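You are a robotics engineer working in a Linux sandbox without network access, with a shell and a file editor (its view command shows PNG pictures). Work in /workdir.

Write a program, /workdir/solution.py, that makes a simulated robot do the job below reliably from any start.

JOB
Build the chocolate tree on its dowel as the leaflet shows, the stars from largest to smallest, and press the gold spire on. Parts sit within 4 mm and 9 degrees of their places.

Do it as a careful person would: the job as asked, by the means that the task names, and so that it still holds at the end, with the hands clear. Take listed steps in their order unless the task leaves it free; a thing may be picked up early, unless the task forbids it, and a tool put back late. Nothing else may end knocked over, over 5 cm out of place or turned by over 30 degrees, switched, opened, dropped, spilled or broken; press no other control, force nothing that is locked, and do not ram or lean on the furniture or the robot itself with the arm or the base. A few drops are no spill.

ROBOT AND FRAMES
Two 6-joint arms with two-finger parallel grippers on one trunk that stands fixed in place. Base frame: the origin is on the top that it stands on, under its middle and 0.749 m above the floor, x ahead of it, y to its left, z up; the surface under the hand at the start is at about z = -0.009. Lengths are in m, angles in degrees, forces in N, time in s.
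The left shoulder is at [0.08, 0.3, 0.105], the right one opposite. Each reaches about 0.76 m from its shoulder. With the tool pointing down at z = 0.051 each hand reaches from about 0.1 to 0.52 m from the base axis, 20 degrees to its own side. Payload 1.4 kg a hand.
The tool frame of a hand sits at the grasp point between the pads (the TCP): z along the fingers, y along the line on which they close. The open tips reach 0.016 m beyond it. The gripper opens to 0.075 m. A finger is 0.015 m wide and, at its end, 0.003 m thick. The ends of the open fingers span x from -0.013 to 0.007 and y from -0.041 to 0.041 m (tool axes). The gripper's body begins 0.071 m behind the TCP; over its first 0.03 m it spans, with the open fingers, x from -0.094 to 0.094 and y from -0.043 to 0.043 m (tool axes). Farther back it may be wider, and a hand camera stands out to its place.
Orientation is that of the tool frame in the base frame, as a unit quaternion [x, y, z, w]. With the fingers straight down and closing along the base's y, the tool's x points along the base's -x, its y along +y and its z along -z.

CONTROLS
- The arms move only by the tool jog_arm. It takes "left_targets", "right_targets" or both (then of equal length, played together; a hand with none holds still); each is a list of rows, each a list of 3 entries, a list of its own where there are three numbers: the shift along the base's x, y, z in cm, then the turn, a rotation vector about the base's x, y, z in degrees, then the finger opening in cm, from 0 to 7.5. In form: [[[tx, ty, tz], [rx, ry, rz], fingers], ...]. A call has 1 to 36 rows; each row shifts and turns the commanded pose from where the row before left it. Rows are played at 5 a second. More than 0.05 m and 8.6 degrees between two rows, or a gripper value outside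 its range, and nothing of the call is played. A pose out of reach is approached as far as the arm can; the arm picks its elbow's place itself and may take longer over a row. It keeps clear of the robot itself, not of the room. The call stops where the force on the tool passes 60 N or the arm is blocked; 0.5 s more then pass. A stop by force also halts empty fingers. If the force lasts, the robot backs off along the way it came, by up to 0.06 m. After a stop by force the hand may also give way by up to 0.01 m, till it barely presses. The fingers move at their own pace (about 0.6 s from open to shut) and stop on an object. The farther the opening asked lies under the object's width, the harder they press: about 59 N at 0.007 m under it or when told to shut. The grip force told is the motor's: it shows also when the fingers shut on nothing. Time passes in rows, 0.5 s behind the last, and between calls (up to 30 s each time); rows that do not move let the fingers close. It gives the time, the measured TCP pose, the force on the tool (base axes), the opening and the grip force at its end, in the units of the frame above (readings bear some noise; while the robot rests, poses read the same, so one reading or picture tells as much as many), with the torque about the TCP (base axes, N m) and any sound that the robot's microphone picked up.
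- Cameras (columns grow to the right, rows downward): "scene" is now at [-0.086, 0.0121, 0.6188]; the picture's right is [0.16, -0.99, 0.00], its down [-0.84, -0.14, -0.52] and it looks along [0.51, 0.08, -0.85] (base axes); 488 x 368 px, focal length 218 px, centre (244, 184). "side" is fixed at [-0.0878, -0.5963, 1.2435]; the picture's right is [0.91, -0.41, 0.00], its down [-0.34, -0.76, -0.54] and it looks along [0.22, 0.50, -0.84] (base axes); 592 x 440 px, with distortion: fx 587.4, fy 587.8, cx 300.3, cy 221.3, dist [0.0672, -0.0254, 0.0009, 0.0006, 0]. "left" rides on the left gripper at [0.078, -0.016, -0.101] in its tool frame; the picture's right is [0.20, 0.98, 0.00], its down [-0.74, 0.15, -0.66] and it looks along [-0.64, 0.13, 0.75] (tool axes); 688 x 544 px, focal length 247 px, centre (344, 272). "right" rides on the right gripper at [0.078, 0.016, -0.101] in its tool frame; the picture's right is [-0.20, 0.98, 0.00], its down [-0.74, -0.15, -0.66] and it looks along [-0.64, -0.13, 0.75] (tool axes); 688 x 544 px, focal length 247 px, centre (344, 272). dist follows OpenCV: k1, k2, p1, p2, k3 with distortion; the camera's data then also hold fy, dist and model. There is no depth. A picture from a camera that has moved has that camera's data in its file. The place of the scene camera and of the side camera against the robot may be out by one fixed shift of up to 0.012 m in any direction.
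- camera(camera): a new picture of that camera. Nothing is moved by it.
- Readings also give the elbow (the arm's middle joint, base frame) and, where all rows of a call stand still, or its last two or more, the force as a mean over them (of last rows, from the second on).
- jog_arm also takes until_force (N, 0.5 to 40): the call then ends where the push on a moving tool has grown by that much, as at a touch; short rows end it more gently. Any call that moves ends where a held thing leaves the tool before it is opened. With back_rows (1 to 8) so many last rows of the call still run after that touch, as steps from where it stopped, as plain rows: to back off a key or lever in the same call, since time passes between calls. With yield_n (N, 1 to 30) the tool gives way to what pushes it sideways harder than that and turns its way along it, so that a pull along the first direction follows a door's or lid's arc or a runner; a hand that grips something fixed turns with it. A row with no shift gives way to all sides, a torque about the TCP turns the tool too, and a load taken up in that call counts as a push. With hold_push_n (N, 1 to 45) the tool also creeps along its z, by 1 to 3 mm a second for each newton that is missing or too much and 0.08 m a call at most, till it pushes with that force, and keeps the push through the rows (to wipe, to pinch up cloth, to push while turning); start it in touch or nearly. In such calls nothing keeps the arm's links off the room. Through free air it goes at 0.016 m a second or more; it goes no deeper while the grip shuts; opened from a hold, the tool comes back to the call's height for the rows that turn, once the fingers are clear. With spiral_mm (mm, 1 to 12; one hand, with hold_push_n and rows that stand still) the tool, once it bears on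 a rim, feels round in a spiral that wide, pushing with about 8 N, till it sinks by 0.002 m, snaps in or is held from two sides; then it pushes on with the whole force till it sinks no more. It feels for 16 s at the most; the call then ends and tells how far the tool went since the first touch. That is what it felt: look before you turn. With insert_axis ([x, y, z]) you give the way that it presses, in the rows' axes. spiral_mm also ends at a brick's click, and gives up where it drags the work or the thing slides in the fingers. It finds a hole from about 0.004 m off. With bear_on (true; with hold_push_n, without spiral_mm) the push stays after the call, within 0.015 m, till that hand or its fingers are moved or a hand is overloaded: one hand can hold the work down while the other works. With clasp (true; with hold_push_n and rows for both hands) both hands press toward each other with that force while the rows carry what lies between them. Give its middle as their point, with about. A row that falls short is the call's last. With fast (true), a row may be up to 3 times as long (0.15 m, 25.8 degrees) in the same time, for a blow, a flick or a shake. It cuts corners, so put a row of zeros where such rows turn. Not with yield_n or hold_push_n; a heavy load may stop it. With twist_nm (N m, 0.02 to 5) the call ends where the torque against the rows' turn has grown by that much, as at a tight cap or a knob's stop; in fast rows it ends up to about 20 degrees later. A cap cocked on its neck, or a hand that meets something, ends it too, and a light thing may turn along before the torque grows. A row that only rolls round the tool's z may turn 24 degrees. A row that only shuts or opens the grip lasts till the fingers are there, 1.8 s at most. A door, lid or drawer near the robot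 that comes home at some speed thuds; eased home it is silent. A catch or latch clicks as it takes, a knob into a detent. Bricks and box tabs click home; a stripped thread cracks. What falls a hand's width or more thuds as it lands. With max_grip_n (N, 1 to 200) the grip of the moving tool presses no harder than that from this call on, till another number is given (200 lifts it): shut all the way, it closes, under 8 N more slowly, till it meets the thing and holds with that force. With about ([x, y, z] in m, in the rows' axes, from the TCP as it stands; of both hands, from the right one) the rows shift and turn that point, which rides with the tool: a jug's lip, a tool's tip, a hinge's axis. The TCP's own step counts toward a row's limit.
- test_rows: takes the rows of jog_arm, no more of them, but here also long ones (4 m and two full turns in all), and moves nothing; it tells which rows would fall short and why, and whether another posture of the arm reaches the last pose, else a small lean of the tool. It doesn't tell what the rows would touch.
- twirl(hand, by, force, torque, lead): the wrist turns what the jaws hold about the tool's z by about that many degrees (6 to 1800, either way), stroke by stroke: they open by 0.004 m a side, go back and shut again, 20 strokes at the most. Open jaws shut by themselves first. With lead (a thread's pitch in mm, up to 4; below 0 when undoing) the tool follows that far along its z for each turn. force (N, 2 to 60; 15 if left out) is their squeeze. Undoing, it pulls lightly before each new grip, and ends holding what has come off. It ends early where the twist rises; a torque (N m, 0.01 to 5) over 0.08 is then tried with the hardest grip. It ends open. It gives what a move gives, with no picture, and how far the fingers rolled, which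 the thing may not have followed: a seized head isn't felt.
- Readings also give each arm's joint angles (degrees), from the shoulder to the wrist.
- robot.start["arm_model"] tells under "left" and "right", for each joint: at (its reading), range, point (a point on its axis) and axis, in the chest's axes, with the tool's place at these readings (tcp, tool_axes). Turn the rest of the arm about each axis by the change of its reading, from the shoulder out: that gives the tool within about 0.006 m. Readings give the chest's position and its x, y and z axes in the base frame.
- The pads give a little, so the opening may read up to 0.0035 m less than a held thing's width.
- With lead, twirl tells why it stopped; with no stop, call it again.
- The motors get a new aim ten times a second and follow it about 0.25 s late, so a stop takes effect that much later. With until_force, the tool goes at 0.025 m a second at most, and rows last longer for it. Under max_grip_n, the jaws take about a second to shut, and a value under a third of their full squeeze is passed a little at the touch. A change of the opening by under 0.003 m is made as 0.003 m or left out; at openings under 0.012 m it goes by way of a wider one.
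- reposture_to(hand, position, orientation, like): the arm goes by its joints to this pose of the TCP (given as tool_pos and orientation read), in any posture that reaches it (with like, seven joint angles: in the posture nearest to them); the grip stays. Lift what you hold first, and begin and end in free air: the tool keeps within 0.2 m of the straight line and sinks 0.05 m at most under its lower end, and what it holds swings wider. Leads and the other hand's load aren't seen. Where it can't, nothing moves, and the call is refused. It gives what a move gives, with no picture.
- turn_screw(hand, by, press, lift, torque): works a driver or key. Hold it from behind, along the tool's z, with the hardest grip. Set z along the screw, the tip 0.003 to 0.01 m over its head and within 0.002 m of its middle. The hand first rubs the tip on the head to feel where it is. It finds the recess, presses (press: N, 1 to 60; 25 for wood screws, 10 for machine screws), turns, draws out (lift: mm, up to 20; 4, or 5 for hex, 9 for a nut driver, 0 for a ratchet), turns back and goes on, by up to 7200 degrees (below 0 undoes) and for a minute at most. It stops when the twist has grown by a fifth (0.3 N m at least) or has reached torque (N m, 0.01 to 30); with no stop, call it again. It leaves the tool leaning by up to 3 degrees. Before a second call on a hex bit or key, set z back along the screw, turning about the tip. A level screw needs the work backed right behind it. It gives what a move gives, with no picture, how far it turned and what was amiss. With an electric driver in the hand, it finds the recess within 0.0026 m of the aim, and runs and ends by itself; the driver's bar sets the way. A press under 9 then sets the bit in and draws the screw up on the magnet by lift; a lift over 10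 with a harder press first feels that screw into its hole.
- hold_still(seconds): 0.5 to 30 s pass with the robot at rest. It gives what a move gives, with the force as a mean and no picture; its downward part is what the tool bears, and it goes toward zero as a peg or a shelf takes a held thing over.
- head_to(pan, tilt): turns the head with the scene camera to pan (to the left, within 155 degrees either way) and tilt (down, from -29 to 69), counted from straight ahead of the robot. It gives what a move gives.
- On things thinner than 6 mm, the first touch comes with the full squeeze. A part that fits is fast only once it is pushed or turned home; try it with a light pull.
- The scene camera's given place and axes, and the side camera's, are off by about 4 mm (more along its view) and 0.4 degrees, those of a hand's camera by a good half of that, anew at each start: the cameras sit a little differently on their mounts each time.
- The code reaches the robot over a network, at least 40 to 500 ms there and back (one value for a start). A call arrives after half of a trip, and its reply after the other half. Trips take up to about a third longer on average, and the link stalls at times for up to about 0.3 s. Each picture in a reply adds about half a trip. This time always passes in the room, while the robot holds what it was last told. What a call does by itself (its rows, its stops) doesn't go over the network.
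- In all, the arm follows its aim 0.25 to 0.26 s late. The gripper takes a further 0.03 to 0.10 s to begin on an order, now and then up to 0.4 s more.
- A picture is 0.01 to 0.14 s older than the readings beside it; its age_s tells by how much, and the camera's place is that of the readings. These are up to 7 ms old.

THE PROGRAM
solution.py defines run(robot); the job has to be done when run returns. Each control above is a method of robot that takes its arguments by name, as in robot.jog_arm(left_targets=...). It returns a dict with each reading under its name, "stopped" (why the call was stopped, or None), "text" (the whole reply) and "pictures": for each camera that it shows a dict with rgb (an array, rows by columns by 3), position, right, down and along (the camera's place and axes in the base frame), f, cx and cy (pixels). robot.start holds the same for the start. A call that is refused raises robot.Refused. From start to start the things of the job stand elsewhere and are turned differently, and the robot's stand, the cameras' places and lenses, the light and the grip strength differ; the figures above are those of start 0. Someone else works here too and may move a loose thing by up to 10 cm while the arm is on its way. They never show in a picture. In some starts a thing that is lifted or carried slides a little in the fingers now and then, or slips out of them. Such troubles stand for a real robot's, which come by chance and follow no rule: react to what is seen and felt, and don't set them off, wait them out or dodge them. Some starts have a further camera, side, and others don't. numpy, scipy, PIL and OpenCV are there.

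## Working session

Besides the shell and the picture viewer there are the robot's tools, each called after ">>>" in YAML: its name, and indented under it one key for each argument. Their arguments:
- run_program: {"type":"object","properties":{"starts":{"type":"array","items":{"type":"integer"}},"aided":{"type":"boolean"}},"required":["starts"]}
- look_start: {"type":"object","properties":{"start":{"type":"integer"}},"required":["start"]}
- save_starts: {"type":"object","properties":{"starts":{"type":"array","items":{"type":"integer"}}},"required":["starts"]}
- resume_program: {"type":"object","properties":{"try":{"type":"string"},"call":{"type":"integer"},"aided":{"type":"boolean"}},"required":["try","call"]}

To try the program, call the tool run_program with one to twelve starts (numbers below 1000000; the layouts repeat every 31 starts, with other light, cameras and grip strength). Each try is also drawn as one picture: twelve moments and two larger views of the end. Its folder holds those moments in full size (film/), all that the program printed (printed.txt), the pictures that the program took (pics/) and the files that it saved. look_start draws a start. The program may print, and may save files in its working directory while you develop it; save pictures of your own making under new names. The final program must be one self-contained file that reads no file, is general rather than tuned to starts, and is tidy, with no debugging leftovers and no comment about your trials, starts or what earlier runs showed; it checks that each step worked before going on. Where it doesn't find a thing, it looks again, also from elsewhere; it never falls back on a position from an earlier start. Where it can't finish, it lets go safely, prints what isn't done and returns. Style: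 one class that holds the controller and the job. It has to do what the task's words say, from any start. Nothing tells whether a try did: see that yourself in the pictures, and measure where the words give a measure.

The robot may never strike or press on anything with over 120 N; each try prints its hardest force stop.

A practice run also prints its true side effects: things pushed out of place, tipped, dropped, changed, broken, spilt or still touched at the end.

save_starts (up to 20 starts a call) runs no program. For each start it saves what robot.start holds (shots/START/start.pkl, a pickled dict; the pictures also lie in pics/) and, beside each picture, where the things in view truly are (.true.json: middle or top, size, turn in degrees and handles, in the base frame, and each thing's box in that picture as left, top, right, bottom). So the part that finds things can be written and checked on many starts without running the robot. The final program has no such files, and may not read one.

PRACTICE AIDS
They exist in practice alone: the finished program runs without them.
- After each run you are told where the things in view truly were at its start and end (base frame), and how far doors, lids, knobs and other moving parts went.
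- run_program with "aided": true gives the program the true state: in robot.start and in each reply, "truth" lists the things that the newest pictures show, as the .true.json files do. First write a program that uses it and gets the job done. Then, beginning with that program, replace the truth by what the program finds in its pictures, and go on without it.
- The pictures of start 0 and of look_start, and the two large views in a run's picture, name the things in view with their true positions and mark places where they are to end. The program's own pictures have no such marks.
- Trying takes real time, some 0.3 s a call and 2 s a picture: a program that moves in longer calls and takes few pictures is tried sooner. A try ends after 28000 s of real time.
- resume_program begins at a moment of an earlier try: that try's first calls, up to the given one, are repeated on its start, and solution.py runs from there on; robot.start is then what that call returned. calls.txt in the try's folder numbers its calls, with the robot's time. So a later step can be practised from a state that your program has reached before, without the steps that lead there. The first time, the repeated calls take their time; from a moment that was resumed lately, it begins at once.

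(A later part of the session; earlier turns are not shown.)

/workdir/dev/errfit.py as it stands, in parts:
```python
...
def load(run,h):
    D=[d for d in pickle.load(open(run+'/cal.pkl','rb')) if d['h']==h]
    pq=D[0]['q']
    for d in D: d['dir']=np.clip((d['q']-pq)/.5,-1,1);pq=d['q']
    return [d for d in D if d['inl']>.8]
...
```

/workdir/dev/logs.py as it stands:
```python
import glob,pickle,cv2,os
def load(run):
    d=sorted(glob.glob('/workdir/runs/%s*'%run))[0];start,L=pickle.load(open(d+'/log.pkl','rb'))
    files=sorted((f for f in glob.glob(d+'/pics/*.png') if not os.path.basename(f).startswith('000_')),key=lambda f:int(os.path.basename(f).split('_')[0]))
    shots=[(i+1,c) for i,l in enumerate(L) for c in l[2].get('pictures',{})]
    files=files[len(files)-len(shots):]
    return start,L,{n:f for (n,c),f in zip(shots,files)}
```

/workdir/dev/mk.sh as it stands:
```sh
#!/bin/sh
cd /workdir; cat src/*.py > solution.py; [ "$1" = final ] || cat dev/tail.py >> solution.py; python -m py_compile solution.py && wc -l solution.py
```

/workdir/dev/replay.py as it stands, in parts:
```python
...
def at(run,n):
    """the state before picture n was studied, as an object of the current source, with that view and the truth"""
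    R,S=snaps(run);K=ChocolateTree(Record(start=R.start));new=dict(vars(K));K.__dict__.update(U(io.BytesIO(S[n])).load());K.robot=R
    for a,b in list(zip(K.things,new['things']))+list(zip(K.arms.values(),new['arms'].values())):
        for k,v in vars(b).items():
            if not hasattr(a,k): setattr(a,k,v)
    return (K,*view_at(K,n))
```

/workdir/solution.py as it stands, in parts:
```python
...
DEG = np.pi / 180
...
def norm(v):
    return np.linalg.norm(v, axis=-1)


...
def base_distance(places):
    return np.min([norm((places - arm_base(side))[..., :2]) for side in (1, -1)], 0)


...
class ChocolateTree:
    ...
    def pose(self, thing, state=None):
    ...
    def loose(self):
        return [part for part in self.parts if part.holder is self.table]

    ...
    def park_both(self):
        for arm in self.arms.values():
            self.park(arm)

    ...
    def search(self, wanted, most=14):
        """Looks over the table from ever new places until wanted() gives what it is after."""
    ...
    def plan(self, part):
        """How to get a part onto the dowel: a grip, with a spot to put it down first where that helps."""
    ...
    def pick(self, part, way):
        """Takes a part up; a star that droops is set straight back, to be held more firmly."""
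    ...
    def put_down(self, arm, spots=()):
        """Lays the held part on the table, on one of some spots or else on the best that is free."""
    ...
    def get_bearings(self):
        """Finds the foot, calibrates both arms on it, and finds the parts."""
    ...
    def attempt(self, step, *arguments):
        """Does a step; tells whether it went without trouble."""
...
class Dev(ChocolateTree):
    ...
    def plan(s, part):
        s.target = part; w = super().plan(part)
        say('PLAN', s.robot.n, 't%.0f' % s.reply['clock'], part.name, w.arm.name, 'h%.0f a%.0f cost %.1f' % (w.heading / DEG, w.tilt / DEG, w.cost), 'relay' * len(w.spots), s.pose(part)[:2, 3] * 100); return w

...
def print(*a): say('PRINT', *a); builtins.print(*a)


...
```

```bash
cd /workdir; cat > dev/near.py <<'E'

def _near(s):
    s.get_bearings()
    for part in [p for p in s.loose() if base_distance(s.pose(p)[:3, 3]) < 0.2 or norm(s.pose(p)[:2, 3]) < 0.15]:
        for k in range(6):
            def go():
                if not any(a.load for a in s.arms.values()):
                    s.search(lambda: part.holder); s.park_both(); n = s.robot.n; way = s.plan(part)
                    print(part.name, (s.pose(part)[:2, 3] * 1e3).round(), way.arm.name, 'h%.0f a%.0f o%.0f c%.1f' % (way.heading / DEG, way.tilt / DEG, way.opening * 1e3, way.cost), 'calls', n, s.robot.n - n)
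                    s.pick(part, way)
                s.put_down(next(a for a in s.arms.values() if a.load))
            if s.attempt(go): break
        else: print('FAILED', part.name)
Dev.run = _near
E
sh dev/mk.sh; cat dev/near.py >> solution.py
```

```text
2040 solution.py
```

>>> run_program:
  starts: [29,60,91,122]
  aided: true

```text
start 29: the program ran to its end; ended at 250 s after 244 calls; force stops 0; side effects: none; picture: runs/036_start29/film.png
truly, at the start (base frame, m): marble tree foot middle [0.377, 0.009, 0.097], turned -104.0 degrees; chocolate trunk middle [0.23, 0.122, 0.007], turned 108.0 degrees; chocolate star middle [0.36, -0.426, 0.0], turned -45.0 degrees; white chocolate ring middle [0.477, 0.305, 0.001], turned 61.0 degrees; chocolate star middle [0.402, 0.204, 0.0], turned -82.0 degrees; white chocolate ring middle [0.201, -0.09, 0.001], turned -68.0 degrees; chocolate star middle [0.272, 0.429, 0.0], turned -64.0 degrees; white chocolate ring middle [0.38, -0.299, 0.001], turned 28.0 degrees; chocolate star middle [0.379, -0.169, 0.0], turned 67.0 degrees; white chocolate ring middle [0.092, -0.18, 0.001], turned 61.0 degrees; chocolate star middle [0.211, 0.275, 0.0], turned 3.0 degrees; white chocolate ring middle [0.501, 0.221, 0.001], turned 62.0 degrees; chocolate star middle [0.276, -0.234, 0.0], turned -98.0 degrees; gold spire middle [0.532, -0.114, 0.008], turned -45.0 degrees; chocolate tree leaflet middle [0.635, 0.326, 0.127], turned -91.0 degrees
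truly, at the end (base frame, m): marble tree foot middle [0.377, 0.009, 0.097], turned -104.0 degrees; chocolate trunk middle [0.23, 0.122, 0.007], turned 108.0 degrees; chocolate star middle [0.36, -0.426, 0.0], turned -45.0 degrees; white chocolate ring middle [0.477, 0.305, 0.001], turned 61.0 degrees; chocolate star middle [0.402, 0.204, 0.0], turned -82.0 degrees; white chocolate ring middle [0.201, -0.09, 0.001], turned -68.0 degrees; chocolate star middle [0.272, 0.429, 0.0], turned -64.0 degrees; white chocolate ring middle [0.38, -0.299, 0.001], turned 28.0 degrees; chocolate star middle [0.379, -0.169, 0.0], turned 67.0 degrees; white chocolate ring middle [0.263, -0.147, 0.001], turned 161.0 degrees; chocolate star middle [0.201, 0.015, 0.0], turned -25.0 degrees; white chocolate ring middle [0.501, 0.221, 0.001], turned 62.0 degrees; chocolate star middle [0.276, -0.234, 0.0], turned -98.0 degrees; gold spire middle [0.532, -0.114, 0.008], turned -45.0 degrees
star 5 [210. 266.] right h92 a40 o52 c1.2 calls 50 4
ring [  88. -185.] left h240 a45 o75 c5.0 calls 101 111
stack 0 snapped False calls 244 pics 28 clock 249.9 cpu 21

start 60: the program ran to its end; ended at 248 s after 267 calls; force stops 0; side effects: none; picture: runs/036_start60/film.png
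truly, at the start (base frame, m): marble tree foot middle [0.377, 0.009, 0.097], turned -104.0 degrees; chocolate trunk middle [0.23, 0.122, 0.007], turned 108.0 degrees; chocolate star middle [0.36, -0.426, 0.0], turned -45.0 degrees; white chocolate ring middle [0.477, 0.305, 0.001], turned 61.0 degrees; chocolate star middle [0.402, 0.204, 0.0], turned -82.0 degrees; white chocolate ring middle [0.201, -0.09, 0.001], turned -68.0 degrees; chocolate star middle [0.272, 0.429, 0.0], turned -64.0 degrees; white chocolate ring middle [0.38, -0.299, 0.001], turned 28.0 degrees; chocolate star middle [0.379, -0.169, 0.0], turned 67.0 degrees; white chocolate ring middle [0.092, -0.18, 0.001], turned 61.0 degrees; chocolate star middle [0.211, 0.275, 0.0], turned 3.0 degrees; white chocolate ring middle [0.501, 0.221, 0.001], turned 62.0 degrees; chocolate star middle [0.276, -0.234, 0.0], turned -98.0 degrees; gold spire middle [0.532, -0.114, 0.008], turned -45.0 degrees; chocolate tree leaflet middle [0.635, 0.326, 0.127], turned -91.0 degrees
truly, at the end (base frame, m): marble tree foot middle [0.377, 0.009, 0.097], turned -104.0 degrees; chocolate trunk middle [0.23, 0.122, 0.007], turned 108.0 degrees; chocolate star middle [0.36, -0.426, 0.0], turned -45.0 degrees; white chocolate ring middle [0.477, 0.305, 0.001], turned 61.0 degrees; chocolate star middle [0.402, 0.204, 0.0], turned -82.0 degrees; white chocolate ring middle [0.201, -0.09, 0.001], turned -68.0 degrees; chocolate star middle [0.272, 0.429, 0.0], turned -64.0 degrees; white chocolate ring middle [0.38, -0.299, 0.001], turned 28.0 degrees; chocolate star middle [0.379, -0.169, 0.0], turned 67.0 degrees; white chocolate ring middle [0.229, 0.015, 0.001], turned 136.0 degrees; chocolate star middle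 [0.506, -0.265, 0.0], turned -92.0 degrees; white chocolate ring middle [0.501, 0.221, 0.001], turned 62.0 degrees; chocolate star middle [0.276, -0.234, 0.0], turned -98.0 degrees; gold spire middle [0.532, -0.114, 0.008], turned -45.0 degrees
star 5 [203. 269.] right h93 a40 o52 c1.2 calls 58 4
ring [  85. -186.] left h225 a45 o75 c6.0 calls 105 130
stack 0 snapped False calls 267 pics 30 clock 247.3 cpu 20

start 91: the program ran to its end; ended at 318 s after 344 calls; force stops 0; side effects: none; picture: runs/036_start91/film.png
truly, at the start (base frame, m): marble tree foot middle [0.377, 0.009, 0.097], turned -104.0 degrees; chocolate trunk middle [0.23, 0.122, 0.007], turned 108.0 degrees; chocolate star middle [0.36, -0.426, 0.0], turned -45.0 degrees; white chocolate ring middle [0.477, 0.305, 0.001], turned 61.0 degrees; chocolate star middle [0.402, 0.204, 0.0], turned -82.0 degrees; white chocolate ring middle [0.201, -0.09, 0.001], turned -68.0 degrees; chocolate star middle [0.272, 0.429, 0.0], turned -64.0 degrees; white chocolate ring middle [0.38, -0.299, 0.001], turned 28.0 degrees; chocolate star middle [0.379, -0.169, 0.0], turned 67.0 degrees; white chocolate ring middle [0.092, -0.18, 0.001], turned 61.0 degrees; chocolate star middle [0.211, 0.275, 0.0], turned 3.0 degrees; white chocolate ring middle [0.501, 0.221, 0.001], turned 62.0 degrees; chocolate star middle [0.276, -0.234, 0.0], turned -98.0 degrees; gold spire middle [0.532, -0.114, 0.008], turned -45.0 degrees; chocolate tree leaflet middle [0.635, 0.326, 0.127], turned -91.0 degrees
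truly, at the end (base frame, m): marble tree foot middle [0.377, 0.009, 0.097], turned -104.0 degrees; chocolate trunk middle [0.23, 0.122, 0.007], turned 108.0 degrees; chocolate star middle [0.36, -0.426, 0.0], turned -45.0 degrees; white chocolate ring middle [0.477, 0.305, 0.001], turned 61.0 degrees; chocolate star middle [0.402, 0.204, 0.0], turned -82.0 degrees; white chocolate ring middle [0.201, -0.09, 0.001], turned -68.0 degrees; chocolate star middle [0.272, 0.429, 0.0], turned -64.0 degrees; white chocolate ring middle [0.38, -0.299, 0.001], turned 28.0 degrees; chocolate star middle [0.379, -0.169, 0.0], turned 67.0 degrees; white chocolate ring middle [0.222, -0.008, 0.001], turned -180.0 degrees; chocolate star middle [0.499, -0.267, 0.0], turned -88.0 degrees; white chocolate ring middle [0.501, 0.221, 0.001], turned 62.0 degrees; chocolate star middle [0.276, -0.234, 0.0], turned -98.0 degrees; gold spire middle [0.532, -0.114, 0.008], turned -45.0 degrees; chocolate tree leaflet middle [0.635, 0.326, 0.127], turned -91.0 degrees
ring [  89. -184.] left h225 a45 o75 c5.8 calls 51 169
Trouble: the ring isn't where it was.
ring [305. 259.] right h90 a50 o40 c2.6 calls 259 4
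star 5 [210. 272.] right h93 a40 o52 c1.1 calls 295 4
stack 0 snapped False calls 344 pics 36 clock 317.6 cpu 23

start 122: the program ran to its end; ended at 259 s after 260 calls; force stops 0; side effects: none; picture: runs/036_start122/film.png
truly, at the start (base frame, m): marble tree foot middle [0.377, 0.009, 0.097], turned -104.0 degrees; chocolate trunk middle [0.23, 0.122, 0.007], turned 108.0 degrees; chocolate star middle [0.36, -0.426, 0.0], turned -45.0 degrees; white chocolate ring middle [0.477, 0.305, 0.001], turned 61.0 degrees; chocolate star middle [0.402, 0.204, 0.0], turned -82.0 degrees; white chocolate ring middle [0.201, -0.09, 0.001], turned -68.0 degrees; chocolate star middle [0.272, 0.429, 0.0], turned -64.0 degrees; white chocolate ring middle [0.38, -0.299, 0.001], turned 28.0 degrees; chocolate star middle [0.379, -0.169, 0.0], turned 67.0 degrees; white chocolate ring middle [0.092, -0.18, 0.001], turned 61.0 degrees; chocolate star middle [0.211, 0.275, 0.0], turned 3.0 degrees; white chocolate ring middle [0.501, 0.221, 0.001], turned 62.0 degrees; chocolate star middle [0.276, -0.234, 0.0], turned -98.0 degrees; gold spire middle [0.532, -0.114, 0.008], turned -45.0 degrees; chocolate tree leaflet middle [0.635, 0.326, 0.127], turned -91.0 degrees
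truly, at the end (base frame, m): marble tree foot middle [0.313, 0.052, 0.097], turned -103.0 degrees; chocolate trunk middle [0.23, 0.122, 0.007], turned 108.0 degrees; chocolate star middle [0.36, -0.426, 0.0], turned -45.0 degrees; white chocolate ring middle [0.477, 0.305, 0.001], turned 61.0 degrees; chocolate star middle [0.402, 0.204, 0.0], turned -82.0 degrees; white chocolate ring middle [0.201, -0.09, 0.001], turned -68.0 degrees; chocolate star middle [0.272, 0.429, 0.0], turned -64.0 degrees; white chocolate ring middle [0.38, -0.299, 0.001], turned 28.0 degrees; chocolate star middle [0.379, -0.169, 0.0], turned 67.0 degrees; white chocolate ring middle [0.294, -0.083, 0.001], turned 156.0 degrees; chocolate star middle [0.469, -0.002, 0.0], turned -49.0 degrees; white chocolate ring middle [0.501, 0.221, 0.001], turned 62.0 degrees; chocolate star middle [0.276, -0.234, 0.0], turned -98.0 degrees; gold spire middle [0.532, -0.114, 0.008], turned -45.0 degrees; chocolate tree leaflet middle [0.635, 0.326, 0.127], turned -91.0 degrees
ring [  77. -184.] left h225 a45 o75 c6.3 calls 50 130
star 5 [204. 270.] right h92 a40 o52 c1.2 calls 212 4
stack 0 snapped False calls 260 pics 28 clock 258.8 cpu 16
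```

```bash
cd /workdir; tail -n +17 runs/036_start91/dev.txt | head -20 | cut -c1-200; sed -n '/PLAN 2/,$p' runs/036_start122/dev.txt | head -3;  sed -n '/PLAN 18/,$p' runs/036_start122/dev.txt | head -8| cut -c1-200
```

```text
  look 43 r survey fits 11 known 15
  look 46 r survey fits 6 known 15
  look 49 r survey fits 7 known 15
PLAN 220 t161 ring left h225 a45 cost 5.8  [  8.9 -18.4]
PRINT ring [  89. -184.] left h225 a45 o75 c5.8 calls 51 169
  look 224 l confirm fits 1 known 15 | ring q0.84 n104 [-3.1 -3.7  1.8] tilt0
  look 227 l confirm fits 1 known 15 | ring q0.91 n94 [-3.1 -3.7  1.9] tilt0
  grasp 233 True 26.5 6.1
  look 240 l pick fits 2 known 15 | ring q0.75 n72 [-3.2 -3.8  2.4] tilt0 | foot MISS [-1.7 -4.   2. ] tilt0
  look 243 l put_down fits 7 known 15 | ring q0.84 n73 [-2.4 -3.9  1.5] tilt1 | foot q0.75 n297 [-1.8 -4.   1.9] tilt0
  look 249 l confirm fits 4 known 15 | ring MISS [  1.9   1.2 -30.1] tilt2
  FORGET 252 ring
  look 252 l inspect fits 7 known 14
PRINT Trouble: the ring isn't where it was.
   ! 256 None ['heard: thud']
  look 257 r survey fits 12 known 15 | ring q0.81 n43 [-1.7 -4.3  2.2] tilt0
PLAN 263 t217 ring right h90 a50 cost 2.6  [30.5 25.9]
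PRINT ring [305. 259.] right h90 a50 o40 c2.6 calls 259 4
  look 267 r confirm fits 5 known 15 | ring q0.89 n108 [-1.7 -4.6  3. ] tilt0
  look 269 r confirm fits 5 known 15 | ring q0.77 n98 [-1.6 -4.5  3.1] tilt0
PLAN 216 t200 star 5 right h92 a40 cost 1.2  [20.4 27. ]
PRINT star 5 [204. 270.] right h92 a40 o52 c1.2 calls 212 4
  look 220 r confirm fits 4 known 15 | star 5 q0.85 n213 [-6.9 -5.1  0.8] tilt0 yaw-1
PLAN 180 t146 ring left h225 a45 cost 6.3  [  7.7 -18.4]
PRINT ring [  77. -184.] left h225 a45 o75 c6.3 calls 50 130
  look 184 l confirm fits 1 known 15 | ring q0.87 n100 [-15.   -3.5   1.3] tilt0
  look 186 l confirm fits 1 known 15 | ring q0.92 n93 [-14.9  -3.5   1.5] tilt0
  grasp 194 True 26.6 7.5
  look 201 l pick fits 2 known 15 | ring q0.88 n71 [-14.9  -3.9   1.6] tilt0 | foot MISS [-10.5  -7.2   1.4] tilt0
  look 204 l put_down fits 8 known 15 | ring q0.84 n72 [-12.4  -7.2   1. ] tilt0 | foot q0.80 n115 [-10.4  -7.1   1.1] tilt0
  look 210 l confirm fits 8 known 15 | ring q0.95 n103 [-14.2  -6.7   1.1] tilt0
```

```bash
cd /workdir/dev; python - <<'E'
from replay import *
st,L,F=load('036_start91')
for i in range(243,257):
    n,a,r=L[i];print(i+1,n,list(a)[0][:5],len(list(a.values())[0]),list(a.values())[0][-1][2] if n=='jog_arm' else '',r.get('clock'),r.get('left_tool_pos'),r.get('left_finger_gap'),r.get('left_gripper_force'),r.get('left_contact_force'))
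K,v,tr=at('036_start91',249);cv2.imwrite('/workdir/v/a.png',cv2.resize(v.image[100:450,150:550,::-1],None,fx=2,fy=2))
E
```

```text
244 jog_arm left_ 6 0 195.4 [0.2212, -0.0091, 0.0253] 0.0265 6.6 [0.5, 1.3, 2.0]
245 jog_arm left_ 1 0 196.3 [0.2199, -0.0089, 0.0208] 0.0265 6.6 [1.3, -1.1, 1.4]
246 jog_arm left_ 1 0 197.1 [0.2194, -0.0095, 0.0193] 0.0265 6.9 [1.3, 0.3, 2.9]
247 jog_arm left_ 2 4.000000000000001 198.3 [0.2202, -0.0092, 0.0197] 0.0396 0.0 [1.3, -1.9, 1.4]
248 jog_arm left_ 5 4.000000000000001 199.9 [0.2212, -0.0103, 0.0496] 0.0396 0.1 [-1.1, 4.1, -1.2]
249 camera camer 4  None None None None None
250 test_rows left_ 5  None None None None None
251 jog_arm left_ 5 4.000000000000001 202.1 [0.1919, 0.0193, 0.1379] 0.0396 0.0 [-1.5, -1.1, -2.8]
252 camera camer 4  None None None None None
253 test_rows left_ 19  None None None None None
254 jog_arm left_ 19 4.000000000000001 207.6 [0.2539, 0.3587, 0.2945] 0.0396 0.0 [1.4, -0.7, 1.2]
255 test_rows right 13  None None None None None
256 jog_arm right 13 7.5 210.9 [0.2539, 0.3587, 0.2945] 0.0396 0.0 [0.4, -0.1, -0.1]
257 camera camer 5  None None None None None[ WARN:0@0.331] global loadsave.cpp:1063 imwrite_ Unsupported depth image for selected encoder is fallbacked to CV_8U.
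```

View /workdir/v/a.png

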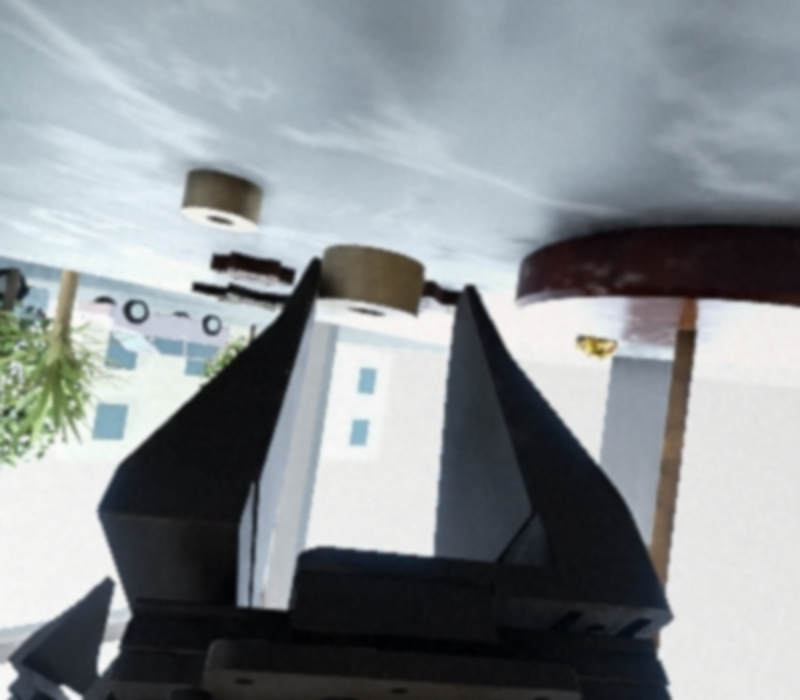

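```bash
cd /workdir/runs; grep -c "put_down" 0[123]*/dev.txt | awk -F: '{s+=$2} END {print s, "put_downs"}'; grep -A1 "put_down" 0[123]*/dev.txt | grep "confirm" | awk '{print $10,$11}' | sed 's/q0.*//;s/q1.*//;s/star [1-6]/star/' | sort | uniq -c; grep -A1 "put_down" 0[123]*/dev.txt | grep "confirm.*MISS" | cut -c1-160; grep "thud" 0[23]*/dev.txt | cut -c1-100; grep "leave_on_dowel.*| \(ring\|star .\|trunk\|spire\) MISS" 03*/dev.txt | cut -c1-200
```

```text
43 put_downs
      6 | ring
     21 | spire
     13 | star
      1 | trunk
018_start6/dev.txt-  look 700 l confirm fits 9 known 15 | spire MISS [ 1.4 -1.5  0.4] tilt88
020_start9/dev.txt-  look 332 r confirm fits 4 known 15 | star 1 MISS [26.8 16.7  0.6] tilt0 yaw0
036_start91/dev.txt-  look 249 l confirm fits 4 known 15 | ring MISS [  1.9   1.2 -30.1] tilt2
022_start16/dev.txt:   ! 196 stopped in row 9 (right hand): the held thing left the tool; the comman
022_start16/dev.txt:   ! 197 None ['heard: thud']
022_start16/dev.txt:   ! 236 stopped in row 8 (left hand): the held thing left the tool; the command
022_start16/dev.txt:   ! 292 stopped in row 10 (left hand): the held thing left the tool; the comman
022_start7/dev.txt:   ! 165 stopped in row 19 (left hand): the held thing left the tool; the command
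025_start40/dev.txt:   ! 197 None ['heard: thud']
025_start40/dev.txt:   ! 249 None ['heard: thud']
025_start40/dev.txt:   ! 271 None ['heard: thud']
025_start40/dev.txt:   ! 342 None ['heard: thud']
025_start9/dev.txt:   ! 227 None ['heard: thud']
025_start9/dev.txt:   ! 285 None ['heard: thud']
025_start9/dev.txt:   ! 310 None ['heard: thud']
025_start9/dev.txt:   ! 335 None ['heard: thud']
025_start9/dev.txt:   ! 390 None ['heard: thud, thud']
032_start39/dev.txt:   ! 139 None ['heard: thud']
036_start91/dev.txt:   ! 256 None ['heard: thud']
031_start10/dev.txt:  look 240 r leave_on_dowel fits 5 known 15 | foot q0.77 n238 [-0.1  4.2  0.7] tilt0 | ring MISS [-0.1  4.2  0.7] tilt0
```

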